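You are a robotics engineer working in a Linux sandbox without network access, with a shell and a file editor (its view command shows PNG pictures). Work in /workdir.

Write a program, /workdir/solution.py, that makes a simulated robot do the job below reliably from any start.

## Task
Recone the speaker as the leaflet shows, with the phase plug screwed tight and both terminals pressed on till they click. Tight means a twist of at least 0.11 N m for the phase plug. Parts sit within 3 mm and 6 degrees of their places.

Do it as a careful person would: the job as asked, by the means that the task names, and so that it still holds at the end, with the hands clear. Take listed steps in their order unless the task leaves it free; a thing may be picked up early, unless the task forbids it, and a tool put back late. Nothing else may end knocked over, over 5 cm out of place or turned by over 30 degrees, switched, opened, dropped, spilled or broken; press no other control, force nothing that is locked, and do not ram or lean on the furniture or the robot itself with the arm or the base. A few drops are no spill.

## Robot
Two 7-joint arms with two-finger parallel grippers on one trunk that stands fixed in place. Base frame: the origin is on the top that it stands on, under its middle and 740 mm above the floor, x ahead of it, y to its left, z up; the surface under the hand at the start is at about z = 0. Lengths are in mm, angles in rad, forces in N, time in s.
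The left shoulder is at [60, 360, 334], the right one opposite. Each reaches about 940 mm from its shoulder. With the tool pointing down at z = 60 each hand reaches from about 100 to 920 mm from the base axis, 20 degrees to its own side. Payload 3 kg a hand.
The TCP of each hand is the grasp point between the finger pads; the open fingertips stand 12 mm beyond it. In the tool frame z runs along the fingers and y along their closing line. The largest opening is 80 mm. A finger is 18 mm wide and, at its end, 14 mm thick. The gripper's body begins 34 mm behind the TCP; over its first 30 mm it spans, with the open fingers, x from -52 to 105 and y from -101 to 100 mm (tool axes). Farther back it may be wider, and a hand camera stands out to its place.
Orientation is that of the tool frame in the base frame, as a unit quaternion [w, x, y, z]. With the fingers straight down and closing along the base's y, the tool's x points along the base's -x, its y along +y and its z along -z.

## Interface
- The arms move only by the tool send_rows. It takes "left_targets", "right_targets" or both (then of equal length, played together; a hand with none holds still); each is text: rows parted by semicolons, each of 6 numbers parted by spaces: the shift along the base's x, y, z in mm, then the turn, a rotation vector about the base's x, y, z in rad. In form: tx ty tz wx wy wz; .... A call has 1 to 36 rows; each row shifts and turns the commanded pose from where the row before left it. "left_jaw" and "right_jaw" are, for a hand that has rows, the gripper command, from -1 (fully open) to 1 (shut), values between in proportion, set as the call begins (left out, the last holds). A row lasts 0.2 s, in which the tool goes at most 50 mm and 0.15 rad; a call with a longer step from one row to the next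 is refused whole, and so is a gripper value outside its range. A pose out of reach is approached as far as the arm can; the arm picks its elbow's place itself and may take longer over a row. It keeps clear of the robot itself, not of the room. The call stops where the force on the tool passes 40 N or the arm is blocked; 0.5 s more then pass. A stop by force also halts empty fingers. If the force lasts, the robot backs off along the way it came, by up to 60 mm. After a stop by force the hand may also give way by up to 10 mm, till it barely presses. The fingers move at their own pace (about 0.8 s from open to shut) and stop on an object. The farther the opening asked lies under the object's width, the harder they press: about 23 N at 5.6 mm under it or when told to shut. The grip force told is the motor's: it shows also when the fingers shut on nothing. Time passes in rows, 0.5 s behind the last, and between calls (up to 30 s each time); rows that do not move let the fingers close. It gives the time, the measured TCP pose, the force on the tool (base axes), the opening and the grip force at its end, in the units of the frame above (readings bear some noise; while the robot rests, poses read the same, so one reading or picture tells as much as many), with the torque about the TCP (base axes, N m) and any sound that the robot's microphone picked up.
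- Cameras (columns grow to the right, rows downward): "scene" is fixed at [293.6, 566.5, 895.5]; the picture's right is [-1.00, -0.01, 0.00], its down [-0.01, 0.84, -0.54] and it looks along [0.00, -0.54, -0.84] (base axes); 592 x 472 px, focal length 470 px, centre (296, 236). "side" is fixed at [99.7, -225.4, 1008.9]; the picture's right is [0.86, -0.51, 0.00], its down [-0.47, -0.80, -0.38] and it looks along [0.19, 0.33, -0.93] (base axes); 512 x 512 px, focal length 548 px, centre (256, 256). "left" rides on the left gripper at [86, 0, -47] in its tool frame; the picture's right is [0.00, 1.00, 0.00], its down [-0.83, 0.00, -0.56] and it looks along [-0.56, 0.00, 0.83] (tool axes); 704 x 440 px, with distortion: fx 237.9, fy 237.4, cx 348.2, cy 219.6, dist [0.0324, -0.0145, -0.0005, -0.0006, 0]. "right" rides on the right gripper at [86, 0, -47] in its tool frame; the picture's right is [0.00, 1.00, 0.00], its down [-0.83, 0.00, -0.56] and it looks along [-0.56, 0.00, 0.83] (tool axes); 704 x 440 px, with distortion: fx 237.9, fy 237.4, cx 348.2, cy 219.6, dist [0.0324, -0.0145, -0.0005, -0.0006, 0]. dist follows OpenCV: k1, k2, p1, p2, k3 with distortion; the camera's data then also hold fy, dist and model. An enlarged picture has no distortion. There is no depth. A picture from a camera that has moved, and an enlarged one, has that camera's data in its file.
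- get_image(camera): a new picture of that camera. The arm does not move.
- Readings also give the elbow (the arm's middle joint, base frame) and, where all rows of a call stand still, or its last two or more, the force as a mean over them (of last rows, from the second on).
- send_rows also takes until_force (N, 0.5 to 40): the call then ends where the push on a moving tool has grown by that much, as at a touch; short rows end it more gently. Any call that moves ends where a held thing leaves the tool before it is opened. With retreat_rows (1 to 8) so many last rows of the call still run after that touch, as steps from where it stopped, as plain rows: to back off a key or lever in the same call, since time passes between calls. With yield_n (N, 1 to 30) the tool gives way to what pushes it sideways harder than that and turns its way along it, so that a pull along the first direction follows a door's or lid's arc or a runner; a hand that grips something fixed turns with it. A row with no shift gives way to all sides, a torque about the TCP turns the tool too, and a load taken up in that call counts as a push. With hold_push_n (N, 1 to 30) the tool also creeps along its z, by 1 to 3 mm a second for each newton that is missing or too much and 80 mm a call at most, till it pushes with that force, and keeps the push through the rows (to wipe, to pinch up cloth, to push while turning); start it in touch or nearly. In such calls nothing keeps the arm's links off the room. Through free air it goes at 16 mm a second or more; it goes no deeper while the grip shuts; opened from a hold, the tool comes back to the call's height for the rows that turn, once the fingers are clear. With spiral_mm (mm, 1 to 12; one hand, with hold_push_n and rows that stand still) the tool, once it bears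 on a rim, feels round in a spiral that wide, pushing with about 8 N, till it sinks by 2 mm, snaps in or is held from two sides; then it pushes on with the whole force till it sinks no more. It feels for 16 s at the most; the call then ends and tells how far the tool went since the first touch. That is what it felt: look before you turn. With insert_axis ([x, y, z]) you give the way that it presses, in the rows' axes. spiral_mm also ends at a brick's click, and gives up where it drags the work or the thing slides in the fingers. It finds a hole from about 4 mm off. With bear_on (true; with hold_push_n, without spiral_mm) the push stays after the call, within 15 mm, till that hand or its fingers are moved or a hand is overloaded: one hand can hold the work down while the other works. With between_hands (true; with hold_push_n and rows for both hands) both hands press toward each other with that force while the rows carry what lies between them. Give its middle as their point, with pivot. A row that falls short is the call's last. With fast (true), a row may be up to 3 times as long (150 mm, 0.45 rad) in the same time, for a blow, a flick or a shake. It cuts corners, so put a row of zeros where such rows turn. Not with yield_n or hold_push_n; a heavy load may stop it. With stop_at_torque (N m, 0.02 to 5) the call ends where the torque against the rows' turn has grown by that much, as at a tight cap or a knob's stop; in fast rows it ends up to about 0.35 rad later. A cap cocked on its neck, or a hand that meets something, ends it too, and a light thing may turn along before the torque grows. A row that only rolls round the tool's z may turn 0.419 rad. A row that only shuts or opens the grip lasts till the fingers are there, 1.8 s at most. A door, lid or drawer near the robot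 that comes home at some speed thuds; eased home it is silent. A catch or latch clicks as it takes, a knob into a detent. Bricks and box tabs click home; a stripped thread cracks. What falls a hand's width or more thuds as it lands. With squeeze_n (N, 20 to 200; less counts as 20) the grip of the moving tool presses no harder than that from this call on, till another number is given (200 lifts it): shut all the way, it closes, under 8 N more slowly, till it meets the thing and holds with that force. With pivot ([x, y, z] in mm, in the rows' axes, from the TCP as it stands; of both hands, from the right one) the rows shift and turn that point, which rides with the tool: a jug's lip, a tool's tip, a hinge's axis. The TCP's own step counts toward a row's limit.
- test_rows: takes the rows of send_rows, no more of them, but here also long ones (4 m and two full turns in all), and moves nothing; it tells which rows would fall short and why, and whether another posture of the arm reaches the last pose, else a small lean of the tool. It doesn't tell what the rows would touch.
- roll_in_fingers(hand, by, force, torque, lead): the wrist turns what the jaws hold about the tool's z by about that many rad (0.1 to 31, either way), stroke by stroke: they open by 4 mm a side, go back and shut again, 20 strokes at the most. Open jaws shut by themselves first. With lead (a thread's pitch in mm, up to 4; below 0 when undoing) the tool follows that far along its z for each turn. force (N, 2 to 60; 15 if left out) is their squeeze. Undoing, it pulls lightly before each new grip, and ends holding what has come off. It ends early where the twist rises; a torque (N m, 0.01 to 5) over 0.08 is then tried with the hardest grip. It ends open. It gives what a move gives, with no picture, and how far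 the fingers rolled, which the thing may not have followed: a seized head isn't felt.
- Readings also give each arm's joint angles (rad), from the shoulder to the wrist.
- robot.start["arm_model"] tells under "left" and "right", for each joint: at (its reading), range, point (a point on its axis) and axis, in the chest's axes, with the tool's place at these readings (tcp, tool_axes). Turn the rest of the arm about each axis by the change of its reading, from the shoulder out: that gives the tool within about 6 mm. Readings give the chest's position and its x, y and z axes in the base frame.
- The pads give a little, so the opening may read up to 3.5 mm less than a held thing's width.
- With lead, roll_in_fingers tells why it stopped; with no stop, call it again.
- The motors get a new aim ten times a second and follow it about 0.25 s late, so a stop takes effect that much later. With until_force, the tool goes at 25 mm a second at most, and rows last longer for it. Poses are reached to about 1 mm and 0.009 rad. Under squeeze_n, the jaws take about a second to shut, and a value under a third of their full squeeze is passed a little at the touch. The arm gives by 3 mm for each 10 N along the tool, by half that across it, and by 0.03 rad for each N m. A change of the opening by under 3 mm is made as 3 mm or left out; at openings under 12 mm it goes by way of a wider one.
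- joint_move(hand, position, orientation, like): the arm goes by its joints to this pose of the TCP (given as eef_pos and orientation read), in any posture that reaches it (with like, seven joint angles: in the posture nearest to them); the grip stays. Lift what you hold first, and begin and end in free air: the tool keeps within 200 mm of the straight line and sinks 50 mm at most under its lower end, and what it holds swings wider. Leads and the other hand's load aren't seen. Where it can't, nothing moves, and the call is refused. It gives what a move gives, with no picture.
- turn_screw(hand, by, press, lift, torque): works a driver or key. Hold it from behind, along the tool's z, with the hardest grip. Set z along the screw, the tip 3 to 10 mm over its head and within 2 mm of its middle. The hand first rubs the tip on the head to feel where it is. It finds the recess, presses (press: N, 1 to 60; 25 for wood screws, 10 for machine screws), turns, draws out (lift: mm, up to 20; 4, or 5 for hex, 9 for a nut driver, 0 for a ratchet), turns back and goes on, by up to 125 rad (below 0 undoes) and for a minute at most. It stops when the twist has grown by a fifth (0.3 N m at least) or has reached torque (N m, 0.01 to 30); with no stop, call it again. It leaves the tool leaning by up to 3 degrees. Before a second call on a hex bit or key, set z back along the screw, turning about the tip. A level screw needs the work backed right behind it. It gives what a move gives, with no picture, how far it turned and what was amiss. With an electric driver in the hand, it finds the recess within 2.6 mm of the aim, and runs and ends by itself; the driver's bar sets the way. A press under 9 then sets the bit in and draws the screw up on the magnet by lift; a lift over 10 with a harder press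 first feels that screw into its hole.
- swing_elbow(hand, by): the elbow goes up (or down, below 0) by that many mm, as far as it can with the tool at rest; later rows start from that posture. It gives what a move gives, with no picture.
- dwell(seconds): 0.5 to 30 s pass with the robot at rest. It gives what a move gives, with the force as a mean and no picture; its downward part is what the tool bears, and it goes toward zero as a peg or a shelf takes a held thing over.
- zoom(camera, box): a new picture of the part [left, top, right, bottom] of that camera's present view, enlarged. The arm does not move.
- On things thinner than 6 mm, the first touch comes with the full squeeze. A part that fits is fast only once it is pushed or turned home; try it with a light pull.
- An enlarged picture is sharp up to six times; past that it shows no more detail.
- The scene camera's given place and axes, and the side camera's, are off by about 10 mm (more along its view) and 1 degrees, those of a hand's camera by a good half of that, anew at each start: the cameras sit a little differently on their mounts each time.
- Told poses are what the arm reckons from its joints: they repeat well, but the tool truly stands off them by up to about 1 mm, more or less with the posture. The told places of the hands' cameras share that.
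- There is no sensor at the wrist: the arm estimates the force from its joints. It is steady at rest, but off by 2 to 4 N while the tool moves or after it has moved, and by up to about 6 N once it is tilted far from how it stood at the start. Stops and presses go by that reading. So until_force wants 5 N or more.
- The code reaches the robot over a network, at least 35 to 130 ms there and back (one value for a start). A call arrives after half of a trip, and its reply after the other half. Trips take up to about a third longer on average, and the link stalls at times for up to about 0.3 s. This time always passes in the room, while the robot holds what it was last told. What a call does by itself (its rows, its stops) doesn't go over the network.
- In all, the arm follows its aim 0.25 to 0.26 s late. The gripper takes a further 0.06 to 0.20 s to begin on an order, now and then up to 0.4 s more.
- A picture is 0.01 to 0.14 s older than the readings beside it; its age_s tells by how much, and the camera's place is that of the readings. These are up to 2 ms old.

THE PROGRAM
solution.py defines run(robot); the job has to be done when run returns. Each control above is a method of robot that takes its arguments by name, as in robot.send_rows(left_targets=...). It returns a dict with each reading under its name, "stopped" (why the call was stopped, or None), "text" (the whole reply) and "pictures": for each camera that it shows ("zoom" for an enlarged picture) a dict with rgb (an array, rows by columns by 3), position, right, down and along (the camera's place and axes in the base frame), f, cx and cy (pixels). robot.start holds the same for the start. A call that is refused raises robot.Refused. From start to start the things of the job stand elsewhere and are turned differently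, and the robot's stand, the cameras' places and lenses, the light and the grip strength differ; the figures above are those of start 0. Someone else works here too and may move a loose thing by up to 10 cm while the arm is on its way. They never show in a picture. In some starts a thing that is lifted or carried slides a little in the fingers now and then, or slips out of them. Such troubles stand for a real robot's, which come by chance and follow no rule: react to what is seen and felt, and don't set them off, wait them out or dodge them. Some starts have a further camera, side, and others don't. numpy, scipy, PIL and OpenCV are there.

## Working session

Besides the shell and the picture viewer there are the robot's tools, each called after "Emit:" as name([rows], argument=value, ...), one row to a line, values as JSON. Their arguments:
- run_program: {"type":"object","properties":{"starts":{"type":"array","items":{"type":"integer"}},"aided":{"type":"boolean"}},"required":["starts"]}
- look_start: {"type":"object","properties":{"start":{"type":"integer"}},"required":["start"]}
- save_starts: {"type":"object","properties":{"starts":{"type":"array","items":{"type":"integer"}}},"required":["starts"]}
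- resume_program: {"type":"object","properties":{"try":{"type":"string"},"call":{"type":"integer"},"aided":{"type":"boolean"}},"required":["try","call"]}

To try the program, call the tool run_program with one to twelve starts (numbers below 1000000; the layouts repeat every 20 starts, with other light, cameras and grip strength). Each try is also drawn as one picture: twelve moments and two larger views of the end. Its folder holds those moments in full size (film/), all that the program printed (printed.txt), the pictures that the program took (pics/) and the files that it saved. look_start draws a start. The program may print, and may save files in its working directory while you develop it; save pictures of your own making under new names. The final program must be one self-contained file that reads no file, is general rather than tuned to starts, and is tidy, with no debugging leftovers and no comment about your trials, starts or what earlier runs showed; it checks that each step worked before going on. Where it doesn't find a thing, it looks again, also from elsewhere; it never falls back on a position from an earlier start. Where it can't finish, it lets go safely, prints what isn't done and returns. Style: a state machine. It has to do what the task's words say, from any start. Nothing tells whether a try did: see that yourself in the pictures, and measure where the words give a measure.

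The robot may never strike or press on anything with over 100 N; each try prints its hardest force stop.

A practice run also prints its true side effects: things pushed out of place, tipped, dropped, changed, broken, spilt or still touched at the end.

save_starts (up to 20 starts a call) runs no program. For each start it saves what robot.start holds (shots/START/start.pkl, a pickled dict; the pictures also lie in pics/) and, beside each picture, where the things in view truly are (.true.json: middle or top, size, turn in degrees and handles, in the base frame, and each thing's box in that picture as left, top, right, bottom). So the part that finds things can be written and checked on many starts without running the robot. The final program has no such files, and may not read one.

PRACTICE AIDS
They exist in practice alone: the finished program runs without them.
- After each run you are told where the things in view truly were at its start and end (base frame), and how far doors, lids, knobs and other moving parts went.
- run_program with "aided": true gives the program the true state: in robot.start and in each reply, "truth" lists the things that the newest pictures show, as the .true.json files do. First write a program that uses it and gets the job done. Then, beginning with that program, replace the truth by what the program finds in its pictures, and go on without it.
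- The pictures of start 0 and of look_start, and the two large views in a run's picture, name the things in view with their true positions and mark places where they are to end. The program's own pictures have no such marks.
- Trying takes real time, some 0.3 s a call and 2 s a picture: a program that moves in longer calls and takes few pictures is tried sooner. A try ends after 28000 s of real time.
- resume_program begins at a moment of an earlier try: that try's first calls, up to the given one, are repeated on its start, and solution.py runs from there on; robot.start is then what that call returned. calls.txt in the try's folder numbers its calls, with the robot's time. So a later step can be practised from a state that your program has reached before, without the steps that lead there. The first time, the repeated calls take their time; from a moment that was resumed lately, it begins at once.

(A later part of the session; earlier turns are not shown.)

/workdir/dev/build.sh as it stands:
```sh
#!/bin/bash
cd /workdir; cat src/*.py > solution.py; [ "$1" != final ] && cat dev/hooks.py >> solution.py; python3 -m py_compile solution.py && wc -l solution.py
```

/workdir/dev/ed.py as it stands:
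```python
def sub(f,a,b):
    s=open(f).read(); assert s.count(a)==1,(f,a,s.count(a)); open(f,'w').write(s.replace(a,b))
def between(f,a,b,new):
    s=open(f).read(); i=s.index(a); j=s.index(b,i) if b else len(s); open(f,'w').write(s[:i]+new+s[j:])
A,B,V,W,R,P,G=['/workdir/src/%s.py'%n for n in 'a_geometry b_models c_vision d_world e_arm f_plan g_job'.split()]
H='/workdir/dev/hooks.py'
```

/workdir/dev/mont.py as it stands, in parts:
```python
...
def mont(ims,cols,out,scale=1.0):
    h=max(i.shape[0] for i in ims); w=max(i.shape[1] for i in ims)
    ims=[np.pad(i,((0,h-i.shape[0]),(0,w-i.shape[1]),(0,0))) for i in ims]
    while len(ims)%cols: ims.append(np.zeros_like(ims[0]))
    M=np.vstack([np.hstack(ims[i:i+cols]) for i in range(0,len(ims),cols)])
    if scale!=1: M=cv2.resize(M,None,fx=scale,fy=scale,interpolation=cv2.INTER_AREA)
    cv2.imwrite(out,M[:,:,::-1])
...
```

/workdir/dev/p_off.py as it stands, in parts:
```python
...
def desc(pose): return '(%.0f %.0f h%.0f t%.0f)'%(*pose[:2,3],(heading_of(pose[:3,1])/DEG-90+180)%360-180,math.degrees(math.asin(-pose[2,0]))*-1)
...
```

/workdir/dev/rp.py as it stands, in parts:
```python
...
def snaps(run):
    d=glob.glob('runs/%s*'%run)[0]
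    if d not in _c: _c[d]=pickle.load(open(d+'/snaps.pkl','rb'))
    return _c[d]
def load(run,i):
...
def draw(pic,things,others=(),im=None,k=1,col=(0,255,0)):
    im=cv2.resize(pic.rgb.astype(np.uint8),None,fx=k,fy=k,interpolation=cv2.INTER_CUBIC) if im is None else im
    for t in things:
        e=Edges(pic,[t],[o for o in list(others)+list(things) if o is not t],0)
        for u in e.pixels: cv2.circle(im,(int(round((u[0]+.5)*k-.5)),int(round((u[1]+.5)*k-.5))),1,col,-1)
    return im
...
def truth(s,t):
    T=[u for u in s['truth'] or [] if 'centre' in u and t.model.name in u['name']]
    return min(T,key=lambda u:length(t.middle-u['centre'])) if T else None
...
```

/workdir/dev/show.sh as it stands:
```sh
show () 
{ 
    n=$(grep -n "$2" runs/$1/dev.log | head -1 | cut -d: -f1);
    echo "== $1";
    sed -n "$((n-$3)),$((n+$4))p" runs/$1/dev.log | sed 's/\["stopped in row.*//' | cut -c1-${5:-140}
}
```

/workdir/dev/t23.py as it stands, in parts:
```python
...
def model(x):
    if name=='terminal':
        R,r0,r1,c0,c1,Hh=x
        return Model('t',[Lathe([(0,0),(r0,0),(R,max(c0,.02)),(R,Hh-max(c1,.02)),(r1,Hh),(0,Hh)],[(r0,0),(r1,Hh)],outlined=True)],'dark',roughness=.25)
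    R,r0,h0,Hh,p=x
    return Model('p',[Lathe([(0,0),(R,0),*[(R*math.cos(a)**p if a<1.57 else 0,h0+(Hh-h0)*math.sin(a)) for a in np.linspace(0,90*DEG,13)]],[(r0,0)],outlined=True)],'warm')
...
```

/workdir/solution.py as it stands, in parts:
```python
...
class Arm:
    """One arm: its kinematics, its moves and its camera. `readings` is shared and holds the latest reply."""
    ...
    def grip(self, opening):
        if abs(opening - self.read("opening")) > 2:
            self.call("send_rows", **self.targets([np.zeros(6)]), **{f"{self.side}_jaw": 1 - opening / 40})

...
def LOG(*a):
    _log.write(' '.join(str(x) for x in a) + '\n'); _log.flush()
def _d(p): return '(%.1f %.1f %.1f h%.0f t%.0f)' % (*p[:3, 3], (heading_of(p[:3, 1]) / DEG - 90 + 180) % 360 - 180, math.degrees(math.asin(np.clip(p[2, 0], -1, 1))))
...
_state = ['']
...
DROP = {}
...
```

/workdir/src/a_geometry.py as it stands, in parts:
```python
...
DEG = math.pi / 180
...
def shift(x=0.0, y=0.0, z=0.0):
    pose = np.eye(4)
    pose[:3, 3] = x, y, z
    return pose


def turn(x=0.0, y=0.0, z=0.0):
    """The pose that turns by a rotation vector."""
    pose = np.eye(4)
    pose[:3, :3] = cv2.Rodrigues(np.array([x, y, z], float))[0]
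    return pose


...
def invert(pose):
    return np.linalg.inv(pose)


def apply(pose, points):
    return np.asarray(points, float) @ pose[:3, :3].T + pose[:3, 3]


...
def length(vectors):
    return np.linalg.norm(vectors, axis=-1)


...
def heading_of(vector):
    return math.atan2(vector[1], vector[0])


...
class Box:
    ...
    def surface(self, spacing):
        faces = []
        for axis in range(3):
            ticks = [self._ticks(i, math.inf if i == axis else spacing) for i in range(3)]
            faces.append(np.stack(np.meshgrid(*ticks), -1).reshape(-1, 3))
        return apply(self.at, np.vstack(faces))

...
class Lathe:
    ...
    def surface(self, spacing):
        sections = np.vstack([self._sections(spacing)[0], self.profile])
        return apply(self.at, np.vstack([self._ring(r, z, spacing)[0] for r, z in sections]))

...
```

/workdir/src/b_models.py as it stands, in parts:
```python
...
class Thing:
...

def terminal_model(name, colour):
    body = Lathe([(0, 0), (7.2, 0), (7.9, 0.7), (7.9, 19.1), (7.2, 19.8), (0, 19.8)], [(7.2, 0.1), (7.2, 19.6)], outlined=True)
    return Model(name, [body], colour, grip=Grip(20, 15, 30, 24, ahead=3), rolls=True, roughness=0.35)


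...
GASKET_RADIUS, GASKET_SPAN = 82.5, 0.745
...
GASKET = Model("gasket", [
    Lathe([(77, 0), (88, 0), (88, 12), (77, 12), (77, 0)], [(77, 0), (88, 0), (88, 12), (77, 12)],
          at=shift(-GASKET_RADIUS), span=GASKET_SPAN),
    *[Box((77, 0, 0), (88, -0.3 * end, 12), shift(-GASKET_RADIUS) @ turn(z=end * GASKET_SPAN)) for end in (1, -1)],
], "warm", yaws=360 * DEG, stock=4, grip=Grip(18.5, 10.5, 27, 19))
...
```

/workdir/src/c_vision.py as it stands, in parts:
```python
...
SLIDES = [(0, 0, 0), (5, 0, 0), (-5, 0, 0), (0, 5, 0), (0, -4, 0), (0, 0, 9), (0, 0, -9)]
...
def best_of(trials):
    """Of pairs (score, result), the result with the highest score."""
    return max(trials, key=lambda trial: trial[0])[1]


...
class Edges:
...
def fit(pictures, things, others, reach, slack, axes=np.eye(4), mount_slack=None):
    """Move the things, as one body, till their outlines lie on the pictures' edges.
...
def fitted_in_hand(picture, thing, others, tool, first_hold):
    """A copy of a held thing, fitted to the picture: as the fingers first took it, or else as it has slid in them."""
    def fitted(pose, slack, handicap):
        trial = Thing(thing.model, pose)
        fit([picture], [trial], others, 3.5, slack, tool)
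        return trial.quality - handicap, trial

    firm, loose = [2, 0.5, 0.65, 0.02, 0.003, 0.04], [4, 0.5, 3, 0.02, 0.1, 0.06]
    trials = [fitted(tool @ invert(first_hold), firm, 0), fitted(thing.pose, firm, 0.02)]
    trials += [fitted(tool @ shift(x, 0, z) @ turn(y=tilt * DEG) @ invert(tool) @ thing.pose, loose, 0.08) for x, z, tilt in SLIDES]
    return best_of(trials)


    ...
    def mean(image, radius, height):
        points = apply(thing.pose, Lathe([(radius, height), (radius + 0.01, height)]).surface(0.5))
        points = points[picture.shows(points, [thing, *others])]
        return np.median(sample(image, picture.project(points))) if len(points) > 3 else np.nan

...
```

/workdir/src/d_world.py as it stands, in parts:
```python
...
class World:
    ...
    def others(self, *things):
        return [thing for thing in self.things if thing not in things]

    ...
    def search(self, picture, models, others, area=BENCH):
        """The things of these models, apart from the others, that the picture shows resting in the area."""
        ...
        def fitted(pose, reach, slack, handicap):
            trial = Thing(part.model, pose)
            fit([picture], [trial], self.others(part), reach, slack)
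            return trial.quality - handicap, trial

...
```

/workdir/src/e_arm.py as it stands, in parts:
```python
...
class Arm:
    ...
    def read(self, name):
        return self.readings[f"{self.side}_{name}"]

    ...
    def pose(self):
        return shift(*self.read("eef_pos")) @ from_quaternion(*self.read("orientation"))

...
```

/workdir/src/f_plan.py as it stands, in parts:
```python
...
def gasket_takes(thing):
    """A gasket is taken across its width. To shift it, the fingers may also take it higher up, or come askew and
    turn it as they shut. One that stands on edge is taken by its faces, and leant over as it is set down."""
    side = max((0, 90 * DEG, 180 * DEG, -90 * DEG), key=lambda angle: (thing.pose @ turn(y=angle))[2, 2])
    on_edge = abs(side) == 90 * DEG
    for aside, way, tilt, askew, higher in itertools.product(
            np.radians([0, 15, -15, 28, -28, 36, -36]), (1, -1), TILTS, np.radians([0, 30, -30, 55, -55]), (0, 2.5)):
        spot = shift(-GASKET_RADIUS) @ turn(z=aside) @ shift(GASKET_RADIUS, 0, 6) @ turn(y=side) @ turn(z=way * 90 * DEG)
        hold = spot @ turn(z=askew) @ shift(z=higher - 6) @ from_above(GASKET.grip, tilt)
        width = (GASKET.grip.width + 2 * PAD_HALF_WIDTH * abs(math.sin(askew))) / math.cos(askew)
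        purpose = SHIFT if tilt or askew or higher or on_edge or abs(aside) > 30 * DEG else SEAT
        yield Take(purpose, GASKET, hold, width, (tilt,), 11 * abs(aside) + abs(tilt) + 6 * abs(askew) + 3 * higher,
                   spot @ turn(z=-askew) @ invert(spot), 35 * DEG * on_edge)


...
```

```bash
cd /workdir; sed -n 138,199p src/b_models.py; python3 - <<'E'
import glob,re,numpy as np
out=[]
for d in sorted(glob.glob('runs/03[01]*')):
    sp=None; h=None
    for l in open(d+'/dev.log'):
        f=lambda l:np.array(re.search(r'\[([^\]]*)\]',l).group(1).split(),float)
        if l.startswith('  speaker True'): sp=f(l)
        if l.startswith('  hold True') and 'err' in l: h=f(l[l.index('err'):])
        if l.startswith('    pic'): side=l.split()[2]; hd=l.split()[-2]
        if l.startswith('  board True'): b=f(l)
        if l.startswith('  aligned') and 'b' in dir() and b is not None: out.append(np.r_[b-sp,h]); print(d[-3:],side,hd,(b-sp).round(1),h,end=' | '); b=None
        if l.startswith('CARRY'): b=None
print(); print(np.mean(out,0).round(2),np.std(out,0).round(2))
E
```

```text
    body = Lathe([(0, 0), (7.2, 0), (7.9, 0.7), (7.9, 19.1), (7.2, 19.8), (0, 19.8)], [(7.2, 0.1), (7.2, 19.6)], outlined=True)
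    return Model(name, [body], colour, grip=Grip(20, 15, 30, 24, ahead=3), rolls=True, roughness=0.35)


TRAY_FLOOR, TRAY_RIM = 5.0, 13.0
GASKET_RADIUS, GASKET_SPAN = 82.5, 0.745
BOARD_AT = shift(-111, 0, 34.2)
BLACK_PIN, RED_PIN = BOARD_AT @ shift(y=20), BOARD_AT @ shift(y=-20)

BOARD = Model("terminal board", board_shapes(np.eye(4)))
BASKET = Model("basket", [
    Lathe([(91, 77.2), (91, 85.5), (89.5, 85.5), (89, 80.2), (74, 80.2), (74, 77.2), (91, 77.2)],
          [(91, 77.2), (91, 85.5), (89.6, 85.5), (74, 80.2), (74, 77.2)]),
    Lathe([(49, 0), (49, 43.6), (40, 43.6), (40, 33.6), (20, 33.6), (20, 12), (14.3, 12), (14.3, 47.6), (12.5, 49.6),
           (3, 49.6), (3, 59.6), (0, 59.6)], [(49, 43.6), (40, 43.6), (40, 33.6), (20, 33.6), (14.3, 47.6), (12.5, 49.6)]),
    *[Box((85.3, -1.9, 80.2), (89.4, 1.9, 85.5), turn(z=45 * DEG + angle)) for angle in angles(4)],
    *board_shapes(BOARD_AT),
], yaws=360 * DEG, marks=[("red", [Lathe([(0, 0), (11.5, 0)], at=RED_PIN)]), ("cream", board_shapes(BOARD_AT)[:1])])
LEAFLET = Model("leaflet", [Box((0, -210, 0), (3, 210, 326), turn(y=36 * DEG))], margin=10, yaws=60 * DEG,
                marks=[("paper", [Box((0, -210, 0), (1, 210, 90), turn(y=36 * DEG))])])
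TRAYS = [tray_model("cream", 125, 125, 0.9), tray_model("green", 125, 120, 0.7)]
PEG = Model("peg", [Lathe([(12, 0), (12, 12), (0, 12)], [(12, 0), (12, 12)], outlined=True)], "warm")

COIL = Model("voice coil", [Lathe([(14.9, 0), (16.7, 0), (16.7, 50), (14.9, 50), (14.9, 0)],
                                  [(16.7, 0), (16.7, 50), (14.9, 50)], outlined=True)],
             "warm", 2.5, grip=Grip(47, 32, 56, 42), rolls=True)
SPIDER = Model("spider", [Lathe([(17.3, 0), (46, 0), (46, 1), (20.4, 1), (20.4, 11.3), (17.3, 11.3), (17.3, 0)],
                                [(46, 0), (46, 1), (20.4, 11.3), (17.3, 11.3), (17.3, 0)])],
               "warm", 4, grip=Grip(17.5, 40, 60, 50))
SURROUND = Lathe([(66, 25.6), (71.5, 29), (77, 25.2), (84.5, 25.2)], [(66, 25.6), (84.5, 25.1)])
CONE = Model("cone", [Lathe([(17.3, 0), (40, 15), (66, 25.6)]), SURROUND,
                      Lathe([(17.3, 4), (24.8, 27.6), (23.4, 27.9)], [(24.8, 27.6), (23.4, 27.9)])],
             margin=6, grip=Grip(33.5, 48, 64, 58), marks=[("dark", [SURROUND])])
GASKET = Model("gasket", [
    Lathe([(77, 0), (88, 0), (88, 12), (77, 12), (77, 0)], [(77, 0), (88, 0), (88, 12), (77, 12)],
          at=shift(-GASKET_RADIUS), span=GASKET_SPAN),
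    *[Box((77, 0, 0), (88, -0.3 * end, 12), shift(-GASKET_RADIUS) @ turn(z=end * GASKET_SPAN)) for end in (1, -1)],
], "warm", yaws=360 * DEG, stock=4, grip=Grip(18.5, 10.5, 27, 19))
DOME = [(13 * math.cos(angle), 45.5 + 17.5 * math.sin(angle)) for angle in np.linspace(0, 90 * DEG, 13)]
PLUG = Model("phase plug", [Lathe([(0, 0), (13, 0), *DOME], [(13, 0)], outlined=True)], "warm",
             grip=Grip(50, 25, 46, 39), rolls=True)
BLACK, RED = terminal_model("black terminal", "dark"), terminal_model("red terminal", "red")
PARTS = [COIL, SPIDER, CONE, GASKET, PLUG, BLACK, RED]

MAST = Model("mast", [Box((-60, -32, 0), (34, 32, 70), drawn=False), Box((-60, -25, 0), (5, 25, 700), drawn=False),
                      Lathe([(45, 0), (45, 20), (0, 20)])])
ARM_BASE = Model("arm base", [Lathe([(75, 0), (75, 420), (0, 420)]), Box((-155, -95, 0), (15, 95, 100), drawn=False)])
FIXTURES = [Thing(MAST, shift()), Thing(ARM_BASE, shift(60, 360)), Thing(ARM_BASE, shift(60, -360))]


@dataclass(frozen=True, eq=False)
class Seat:
    """A part's place in the basket. It may first touch `entry` above it, and is screwed or pressed down `rest`."""
    model: Model
    pose: np.ndarray
    entry: float
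    rest: float = 0.0


STEPS = [
    [Seat(COIL, shift(z=12), 48)],
    [Seat(SPIDER, shift(z=43.7), 19)],
400 r h-5 [0.1 0.  0.2] [ 1.4  0.6 -0.4] | 400 l h4 [ 0.  -1.5  0.1] [ 0.3 -0.1  0. ] | 401 r h0 [-0.3 -0.1 -0. ] [ 1.8 -0.5 -0.7] | 401 l h-1 [-2.6 -1.5  0.2] [ 0.4 -0.1 -0. ] | 402 r h-6 [-0.2 -0.2  0.3] [ 1.5  0.1 -0.2] | 402 l h-1 [-1.3 -1.3  0.5] [-0.1  0.1 -0.1] | 403 r h-5 [-0.1  0.   0.4] [ 1.4  0.7 -0.3] | 403 l h-0 [-1.  -2.9  0.2] [ 0.4 -0.6 -0.5] | 404 r h-5 [-0.5  0.1  0.1] [ 1.5 -1.  -0.4] | 404 l h5 [0.  0.2 0.1] [ 1.4 -0.4 -0.4] | 405 l h-20 [ 0.  -0.1  0.5] [ 1.9 -0.5 -0.3] | 405 l h10 [-0.2  0.   0.8] [ 0.8 -0.6  0.1] | 406 r h-5 [-0.1 -0.3 -0.2] [-0.5 -0.3  0.4] | 406 l h4 [ 1.1 -0.3  0.2] [0.7 1.1 0.5] | 407 r h5 [-0.3 -0.4  0.2] [ 1.6 -0.8 -0.9] | 407 l h-1 [-0.8 -0.1  0.3] [ 0.4  0.4 -0. ] | 408 r h-5 [ 0.2 -0.1  0.4] [ 2.8  0.4 -0.7] | 408 l h-7 [-2.5 -1.1  0.6] [-0.1  0.4 -0.4] | 409 r h-6 [-0.2 -0.4  0.1] [ 1.9  0.1 -0.9] | 409 l h-1 [-1.3 -1.1  0.4] [ 0.5 -0.5 -0.3] | 410 r h5 [ 0.  -0.6  0. ] [ 0.8 -1.  -0.3] | 410 l h-1 [ 0.7 -0.3  0.1] [ 1.1 -0.1 -0.7] | 411 r h-1 [-1.  0.  0.] [ 0.2 -0.4 -1. ] | 411 r h-1 [-0.9  0.   0. ] [-0.4 -0.5 -0.5] | 411 l h-2 [ 0.5 -0.9 -0.1] [ 1.1 -0.3 -0.2] | 412 r h-0 [-0.3  0.6  0.1] [ 1.3 -0.1  0. ] | 412 l h-2 [-1.1 -0.9  0.3] [ 0.4  0.1 -0.3] | 413 r h-0 [-0.1  0.   0.6] [ 0.8  0.4 -0.2] | 413 l h4 [-0.6 -1.8  0.4] [ 0.1 -0.6 -0.4] | 414 r h-0 [-0.1  0.1  0.5] [ 2.   0.7 -0.5] | 414 l h-1 [-0.7 -1.3  0.7] [ 0.5  0.  -0.4] | 415 l h-15 [-1.1  0.7  0.3] [-0.3  0.1 -0. ] | 415 l h6 [-1.3  0.7  0.2] [ 0.2 -0.1 -0.2] | 417 r h4 [-0.3  0.1  0.3] [ 2.4  0.5 -0.4] | 417 l h-2 [-1.5 -2.3  0.2] [ 0.4 -1.  -0.7] | 418 r h-5 [-0.7 -0.3  0. ] [ 1.6 -0.6 -0.4] | 418 r h19 [-0.4 -1.3  0.1] [ 1.8 -0.5 -0.1] | 419 l h-20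 [ 0.1 -1.8  0.5] [ 0.5 -0.5 -0.4] | 419 r h20 [-0.8 -0.7  0.8] [-0.1  0.9 -0.5] | 
[-0.5  -0.54  0.27  0.88 -0.12 -0.33] [0.74 0.81 0.24 0.8  0.53 0.32]
```

```bash
cd /workdir; for r in 030_start401 030_start408 031_start412 031_start417; do grep -B5 "^PRESS" runs/$r/dev.log | grep -v "^PRESS\|^INSERT\|board\|hold\|^--" | sed 's/stopped in.*//; s/! send_rows//' | cut -c1-100; echo; done
```

```text
     (243.7 85.0 62.1 h0 t0) F [2.7, -0.3, -0.7] op 14.7 
     (243.7 85.0 62.0 h-0 t-0) F [2.6, 0.3, 0.2] op 14.7 
     (244.1 84.9 57.8 h-0 t0) F [0.5, 0.3, 0.9] op 14.7 
  left -0.1 F [3.0, -0.5, 2.3] off [ 0.8 -0. ] False
  aligned [ 0.2  0.5  0.3 -4.5 -4.4  2.2]
     (240.2 45.0 63.6 h-1 t0) F [-0.7, -0.7, 0.0] op 15.2 
     (241.2 45.5 54.6 h-1 t0) F [-0.4, 0.7, 2.2] op 15.2 
  left -0.6 F [-0.4, 0.7, 2.2] off [ 1.1 -0.1] False

  aligned [ 0.4  0.2 -0.  -0.7  0.3 -1.7]
     (245.3 85.4 61.6 h-5 t0) F [-0.1, -1.4, 1.1] op 15.1 
     (245.8 85.5 54.6 h-5 t0) F [-0.1, -0.9, 0.8] op 15.1 
  left -0.1 F [-0.1, -0.9, 0.8] off [ 1.1 -0.1] False
  aligned [-0.1  0.5 -0.7 -0.3 -0.8 -0.5]
     (241.4 47.7 59.4 h-7 t0) F [1.5, 0.4, -1.1] op 14.6 
     (241.7 47.5 55.8 h-7 t-0) F [1.2, 0.0, 1.2] op 14.6 
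  left -0.6 F [1.2, 0.0, 1.2] off [ 0.9 -0.4] False

  aligned [ 0.7 -0.1  0.3  1.1 -6.2 -5.7]
     (242.5 85.4 59.8 h0 t1) F [0.2, -0.8, 0.2] op 15.1 
     (242.7 85.4 54.6 h0 t1) F [0.5, 0.8, 0.5] op 15.1 
  left -0.7 F [0.5, 0.8, 0.5] off [ 0.6 -0. ] False
     (241.5 47.6 61.5 h-2 t-0) F [0.0, -1.0, 1.0] op 15.4 
     (241.6 47.2 61.1 h-2 t-0) F [2.4, 0.0, 0.5] op 15.4 
     (242.3 47.5 57.7 h-2 t-0) F [0.7, 0.4, 0.1] op 15.4 
     (242.0 47.5 54.0 h-2 t-0) F [0.3, 0.8, 2.8] op 15.4 
  left -0.4 F [0.3, 0.8, 2.8] off [0.8 0.1] False

  aligned [-0.8  0.7  0.1 -0.7 -4.1  8.8]
     (244.9 85.9 55.4 h4 t-0) F [-0.6, -1.4, 1.5] op 15.0 
  left -0.6 F [-0.6, -1.4, 1.5] off [ 1.2 -0.2] False
     (241.9 47.1 61.7 h-2 t-0) F [4.6, -0.2, 0.5] op 15.3 
     (242.1 46.8 59.3 h-2 t-0) F [0.5, -0.5, -1.0] op 15.3 
     (242.4 46.6 54.7 h-2 t-0) F [0.0, -1.4, 2.0] op 15.3 
  left -0.3 F [0.0, -1.4, 2.0] off [ 0.7 -0.3] False
```

```bash
cd /workdir; python3 - <<'E'
import glob,re,numpy as np,collections
out=collections.defaultdict(list)
for d in sorted(glob.glob('runs/03[01]*')):
    st=None;n=0
    for l in open(d+'/dev.log'):
        if l[0].isupper(): st=l.split()[0]; name=' '.join(l.split()[3:]); n=0
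        if l.startswith('    pic'): hd=float(l.split()[-2][1:])
        if 'touch' in l: n+=1
        if l.startswith('  left') and st=='INSERT':
            o=np.array(re.search(r'off \[([^\]]*)\]',l).group(1).split(),float); a=np.radians(hd)
            out[name].append([o@[np.cos(a),np.sin(a)],o@[-np.sin(a),np.cos(a)],n,float(l.split()[1])])
for k,v in out.items(): print(k,len(v),np.mean(v,0).round(2),np.std(v,0).round(2),np.max(v,0).round(1))
E
```

```text
voice coil 20 [0.07 0.14 0.45 0.22] [0.31 0.3  0.5  0.15] [0.6 0.7 1.  0.5]
spider 20 [ 0.14 -0.03  0.8   0.7 ] [0.51 0.38 0.4  0.22] [1.  0.6 1.  1.2]
cone 20 [0.33 0.08 0.5  0.06] [0.64 0.36 0.59 0.24] [2.7 1.  2.  0.7]
gasket 81 [ 0.06  0.1   0.25 -0.64] [0.42 0.41 0.43 0.37] [1.1 1.  1.  1. ]
phase plug 20 [ 0.12 -0.12  0.8  -0.04] [0.21 0.2  0.51 0.21] [0.6 0.4 2.  0.4]
black terminal 20 [ 1.08 -0.09  2.05  0.98] [0.48 0.23 0.74 5.71] [ 2.1  0.2  4.  25.8]
red terminal 19 [ 0.87  0.02  1.95 -0.41] [0.24 0.26 0.83 0.17] [1.2 0.6 4.  0. ]
```

```bash
cd /workdir; sed -i 's/^BLACK_PIN, RED_PIN = .*/BLACK_PIN, RED_PIN = BOARD_AT @ shift(0.9, 20), BOARD_AT @ shift(0.9, -20)/' src/b_models.py; . dev/show.sh; show 031_start413 "sits False" 16 0 150 | grep "pic "; cat > dev/t413.py <<'E'
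exec(open("dev/t_take.py").read().split("\nif __name__")[0])
ims=[]
for i in eval(sys.argv[2]):
    pic,w,part,s=load(sys.argv[1],i); T=truth(s,part); tool=s['tool']; print(i,s['state'],desc(part),T['centre'],T['yaw'],T['tilt'])
    loc=(part.model.surface.min(0)+part.model.surface.max(0))/2
    for x,z,tilt in SLIDES+[(10,0,0),(-10,0,0)]:
        t=Thing(part.model,tool @ shift(x, 0, z) @ turn(y=tilt * DEG) @ invert(tool) @ part.pose)
        fit([pic],[t],w.others(part),3.5,[4, 0.5, 3, 0.02, 0.1, 0.06],tool)
        print('  ',x,z,tilt,'%.2f'%t.quality,(apply(t.pose,loc)-T['centre']).round(1),round(heading_of(t.pose[:3,0])/DEG,1))
    ims.append(draw(pic,[part],w.others(part)))
mont(ims,2,'v/m.png',1)
E
```

```text
    pic 54 r (356.9 -118.3 119.7 h1 t0)
    pic 55 r (357.3 -116.1 115.1 h1 t-0)
    pic 56 r (357.4 -116.9 146.0 h1 t0)
```

```bash
cd /workdir; python3 dev/t413.py 031_start413 "[54,55]"
```

```text
54 align gasket[ 357.  -118.4  107.9] z[  1   0 100] q0.83 [352.0, -108.0, 108.0] 176.0 1
   0 0 0 0.62 [4.7 0.3 0.4] -90.1
   5 0 0 0.49 [-3.1  0.4  5.9] -88.7
   -5 0 0 0.62 [7.5 0.3 0.4] -87.8
   0 5 0 0.60 [6.3 0.2 0.4] -88.9
   0 -4 0 0.63 [4.7 0.3 0.5] -90.0
   0 0 9 0.63 [4.6 0.2 0.4] -90.1
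   0 0 -9 0.52 [ 4.7 -0.8  5. ] -91.3
   10 0 0 0.44 [-2.   0.8  1.4] -91.0
   -10 0 0 0.29 [19.7 -0.  -5.9] -88.5
55 align gasket[ 357.1 -115.9  103.6] z[ -1   0 100] q0.60 [352.0, -106.0, 103.0] 176.0 1
   0 0 0 0.64 [5.8 0.2 0.4] -89.5
   5 0 0 0.54 [-3.1  0.   6.3] -87.8
   -5 0 0 0.64 [5.8 0.2 0.4] -89.5
   0 5 0 0.62 [5.1 0.2 0.5] -90.1
   0 -4 0 0.64 [5.7 0.2 0.5] -89.5
   0 0 9 0.62 [4.9 0.2 0.6] -90.1
   0 0 -9 0.63 [5.8 0.2 0.5] -89.5
   10 0 0 0.54 [-3.1  0.   6.6] -87.8
   -10 0 0 0.27 [15.3  0.4 -0.8] -87.1
```

View /workdir/v/m.png

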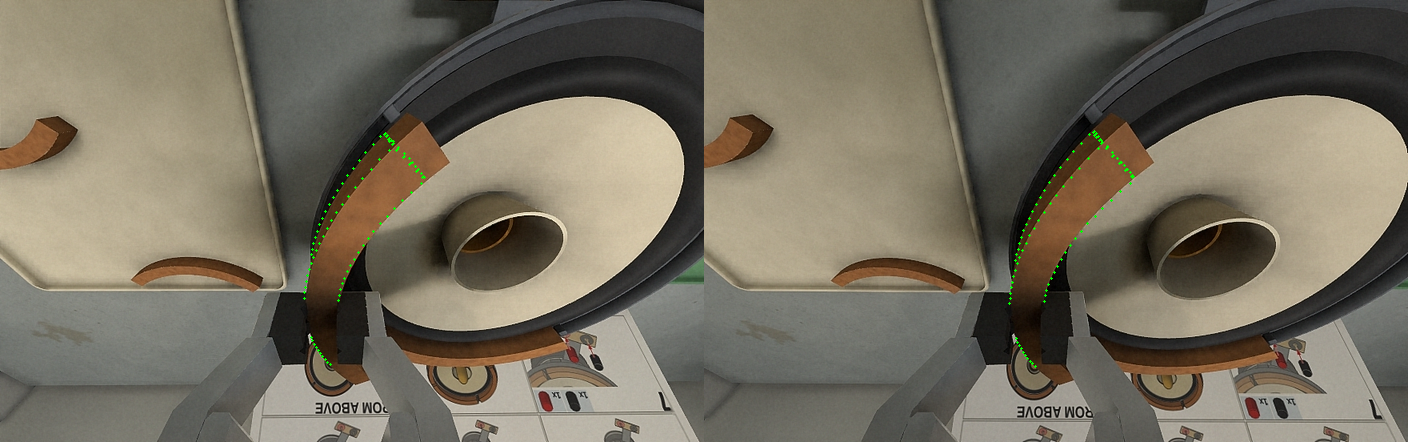

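```bash
cd /workdir; cat > /tmp/e.py <<'E'
exec(open('dev/ed.py').read())
sub(V,'''    trials = [fitted(tool @ invert(first_hold), firm, 0), fitted(thing.pose, firm, 0.02)]
    trials += [fitted(tool @ shift(x, 0, z) @ turn(y=tilt * DEG) @ invert(tool) @ thing.pose, loose, 0.08) for x, z, tilt in SLIDES]
    return best_of(trials)
''','''    slid = [tool @ shift(x, 0, z) @ turn(y=tilt * DEG) @ invert(tool) @ thing.pose for x, z, tilt in SLIDES]
    slid += [thing.pose @ along_gasket(angle * DEG) for angle in (3, -3, 7, -7) if thing.model is GASKET]
    trials = [fitted(tool @ invert(first_hold), firm, 0), fitted(thing.pose, firm, 0.02)]
    return best_of(trials + [fitted(pose, loose, 0.08) for pose in slid])
''')
sub(B,'''def terminal_model(name, colour):''','''def along_gasket(angle):
    """The move that slides a gasket along its own arc."""
    return shift(-GASKET_RADIUS) @ turn(z=angle) @ shift(GASKET_RADIUS)


def terminal_model(name, colour):''')
sub(P,"spot = shift(-GASKET_RADIUS) @ turn(z=aside) @ shift(GASKET_RADIUS, 0, 6) @ turn(y=side)","spot = along_gasket(aside) @ shift(z=6) @ turn(y=side)")
E
python3 /tmp/e.py; cat > dev/t_hold.py <<'E'
exec(open("dev/t_take.py").read().split("\nif __name__")[0])
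from multiprocessing import Pool
def job(a):
    run,i=a; pic,w,part,s=load(run,i); T=truth(s,part); tool=s['tool']
    loc=(part.model.surface.min(0)+part.model.surface.max(0))/2
    t=fitted_in_hand(pic,part,w.others(part),tool,s['hold'])
    return run[-3:],i,round(t.quality,2),(apply(t.pose,loc)-T['centre']).round(1)
jobs=[(d[5:],i) for d in sorted(glob.glob('runs/%s*'%sys.argv[1])) for i,s in enumerate(snaps(d[5:])) if s['state']=='align' and any(t[4] and t[0]=='gasket' for t in s['things'])]
R=Pool(2).map(job,jobs); E=np.array([r[3] for r in R]); print(len(R),E.mean(0),E.std(0),np.percentile([r[2] for r in R],[1,10,50]))
for r in R:
    if length(r[3])>2 or r[2]<0.6: print(r)
E
python3 dev/t_hold.py "03[01]"
```

```text
162 [ 0.01 -0.01 -0.11] [0.64 0.55 0.41] [0.6  0.67 0.78]
('408', 69, np.float64(0.71), array([2.1, 0.2, 0.1]))
('414', 68, np.float64(0.62), array([ 1.4,  1.5, -0. ]))
('415', 45, np.float64(0.5), array([-1.3,  0.8, -0.8]))
('416', 44, np.float64(0.58), array([-0.6,  0.2,  0.5]))
```

```bash
cd /workdir; python3 - <<'E'
exec(open('dev/ed.py').read())
between(H,"DROP = {}","Arm.move = _dropping",'''DROP = {'gasket': 0.3, 'voice coil': 0.4, 'spider': 0.4, 'cone': 0.4, 'phase plug': 0.25, 'red terminal': 0.25, 'black terminal': 0.25}
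_rng = [None]; _dropped = Counter()
_move = Arm.move
def _dropping(self, *poses, **k):
    j = _J[0]
    lifting = _state[0] == 'pick' and k.get('pace') == 15
    if (lifting or _state[0] in ('carry', 'set_down') and len(poses) > 3) and j.take and self is j.arm and abs(self.read('opening') - j.take.width) < 3.5:
        name = j.part.model.name
        if _rng[0] is None: _rng[0] = np.random.default_rng(int(abs(self.pose[:3, 3].sum()) * 10))
        if _dropped[name] < 1 and _rng[0].random() < DROP.get(name, 0) * (0.4 if lifting else 0.8):
            _dropped[name] += 1
            far = _rng[0].uniform(0, 90)
            n = max(1, sum(length((p - poses[0])[:3, 3]) < far for p in poses))
            _move(self, *poses[:n], **k)
            self.grip(min(80, j.take.width + 12)); self.grip(0)
            LOG('  DROPPED', name, _d(self.pose))
            return False
    return _move(self, *poses, **k)
''')
E
dev/build.sh; python3 -c "import ast;ast.parse(open('solution.py').read())"; cat dev/sl.py | head -40
```

```text
1935 solution.py
import sys,re
out='';last=None;nt=0
for l in open(sys.argv[1]):
    w=l.split()
    if not w: continue
    if w[0] in('INSPECT','HUNT','SEARCH','REVIEW','GIVE_UP','FINISH'):
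        name=''.join(x[0] for x in w[3:])
        if w[0]!='INSPECT': out+=' '+w[0]
        elif name!=last: out+='\n%s@%s'%(name,w[1][2:]); last=name
        else: out+=' ;'
    elif w[0]=='PICK': out+=' %s%s'%(w[-4],w[-3][0])
    elif w[0] in('SET_DOWN','ALIGN','RELEASE','SCREW','PRESS','CARRY'): out+={'SET_DOWN':' down','ALIGN':'a','RELEASE':' rel','SCREW':' scr','PRESS':' pr','CARRY':' c'}[w[0]]
    elif w[0]=='DROPPED': out+=' DROP'
    elif w[0]=='left': out+='[%s%s]'%(w[1],'!' if w[-1]=='True' else '')
    elif w[0]=='sits': out+=' ok' if w[1]=='True' else ' NOTSIT'
    elif w[0] in('pin','sees','hold','speaker','board','calibrated') and 'False' in w[:3]: out+=' NO-'+w[0]
    elif w[0]=='no': out+='~'
    elif w[0]=='test': out+='?'
    elif w[0]=='!' and not re.search(r'touch|heard: snap|fingers rolled|None \[\]',l): out+=' {'+l.split('op ',1)[1][:90].strip()+'}'
    elif w[0] in('Traceback','File') or 'Error' in l: out+='\n'+l.strip()
out=re.sub(r'\ng@\d+',' |',out)
out=re.sub(r' Sl ca\[-?[01]\.\d\] ok| Sr ca\[-?[01]\.\d\] ok',lambda m:' '+m.group(0)[2].upper(),out)
print(re.sub(r'[~?]{4,}',lambda m:'<%d~%d?>'%(m.group(0).count('~'),m.group(0).count('?')),out).strip().replace('\n',' / '))
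```

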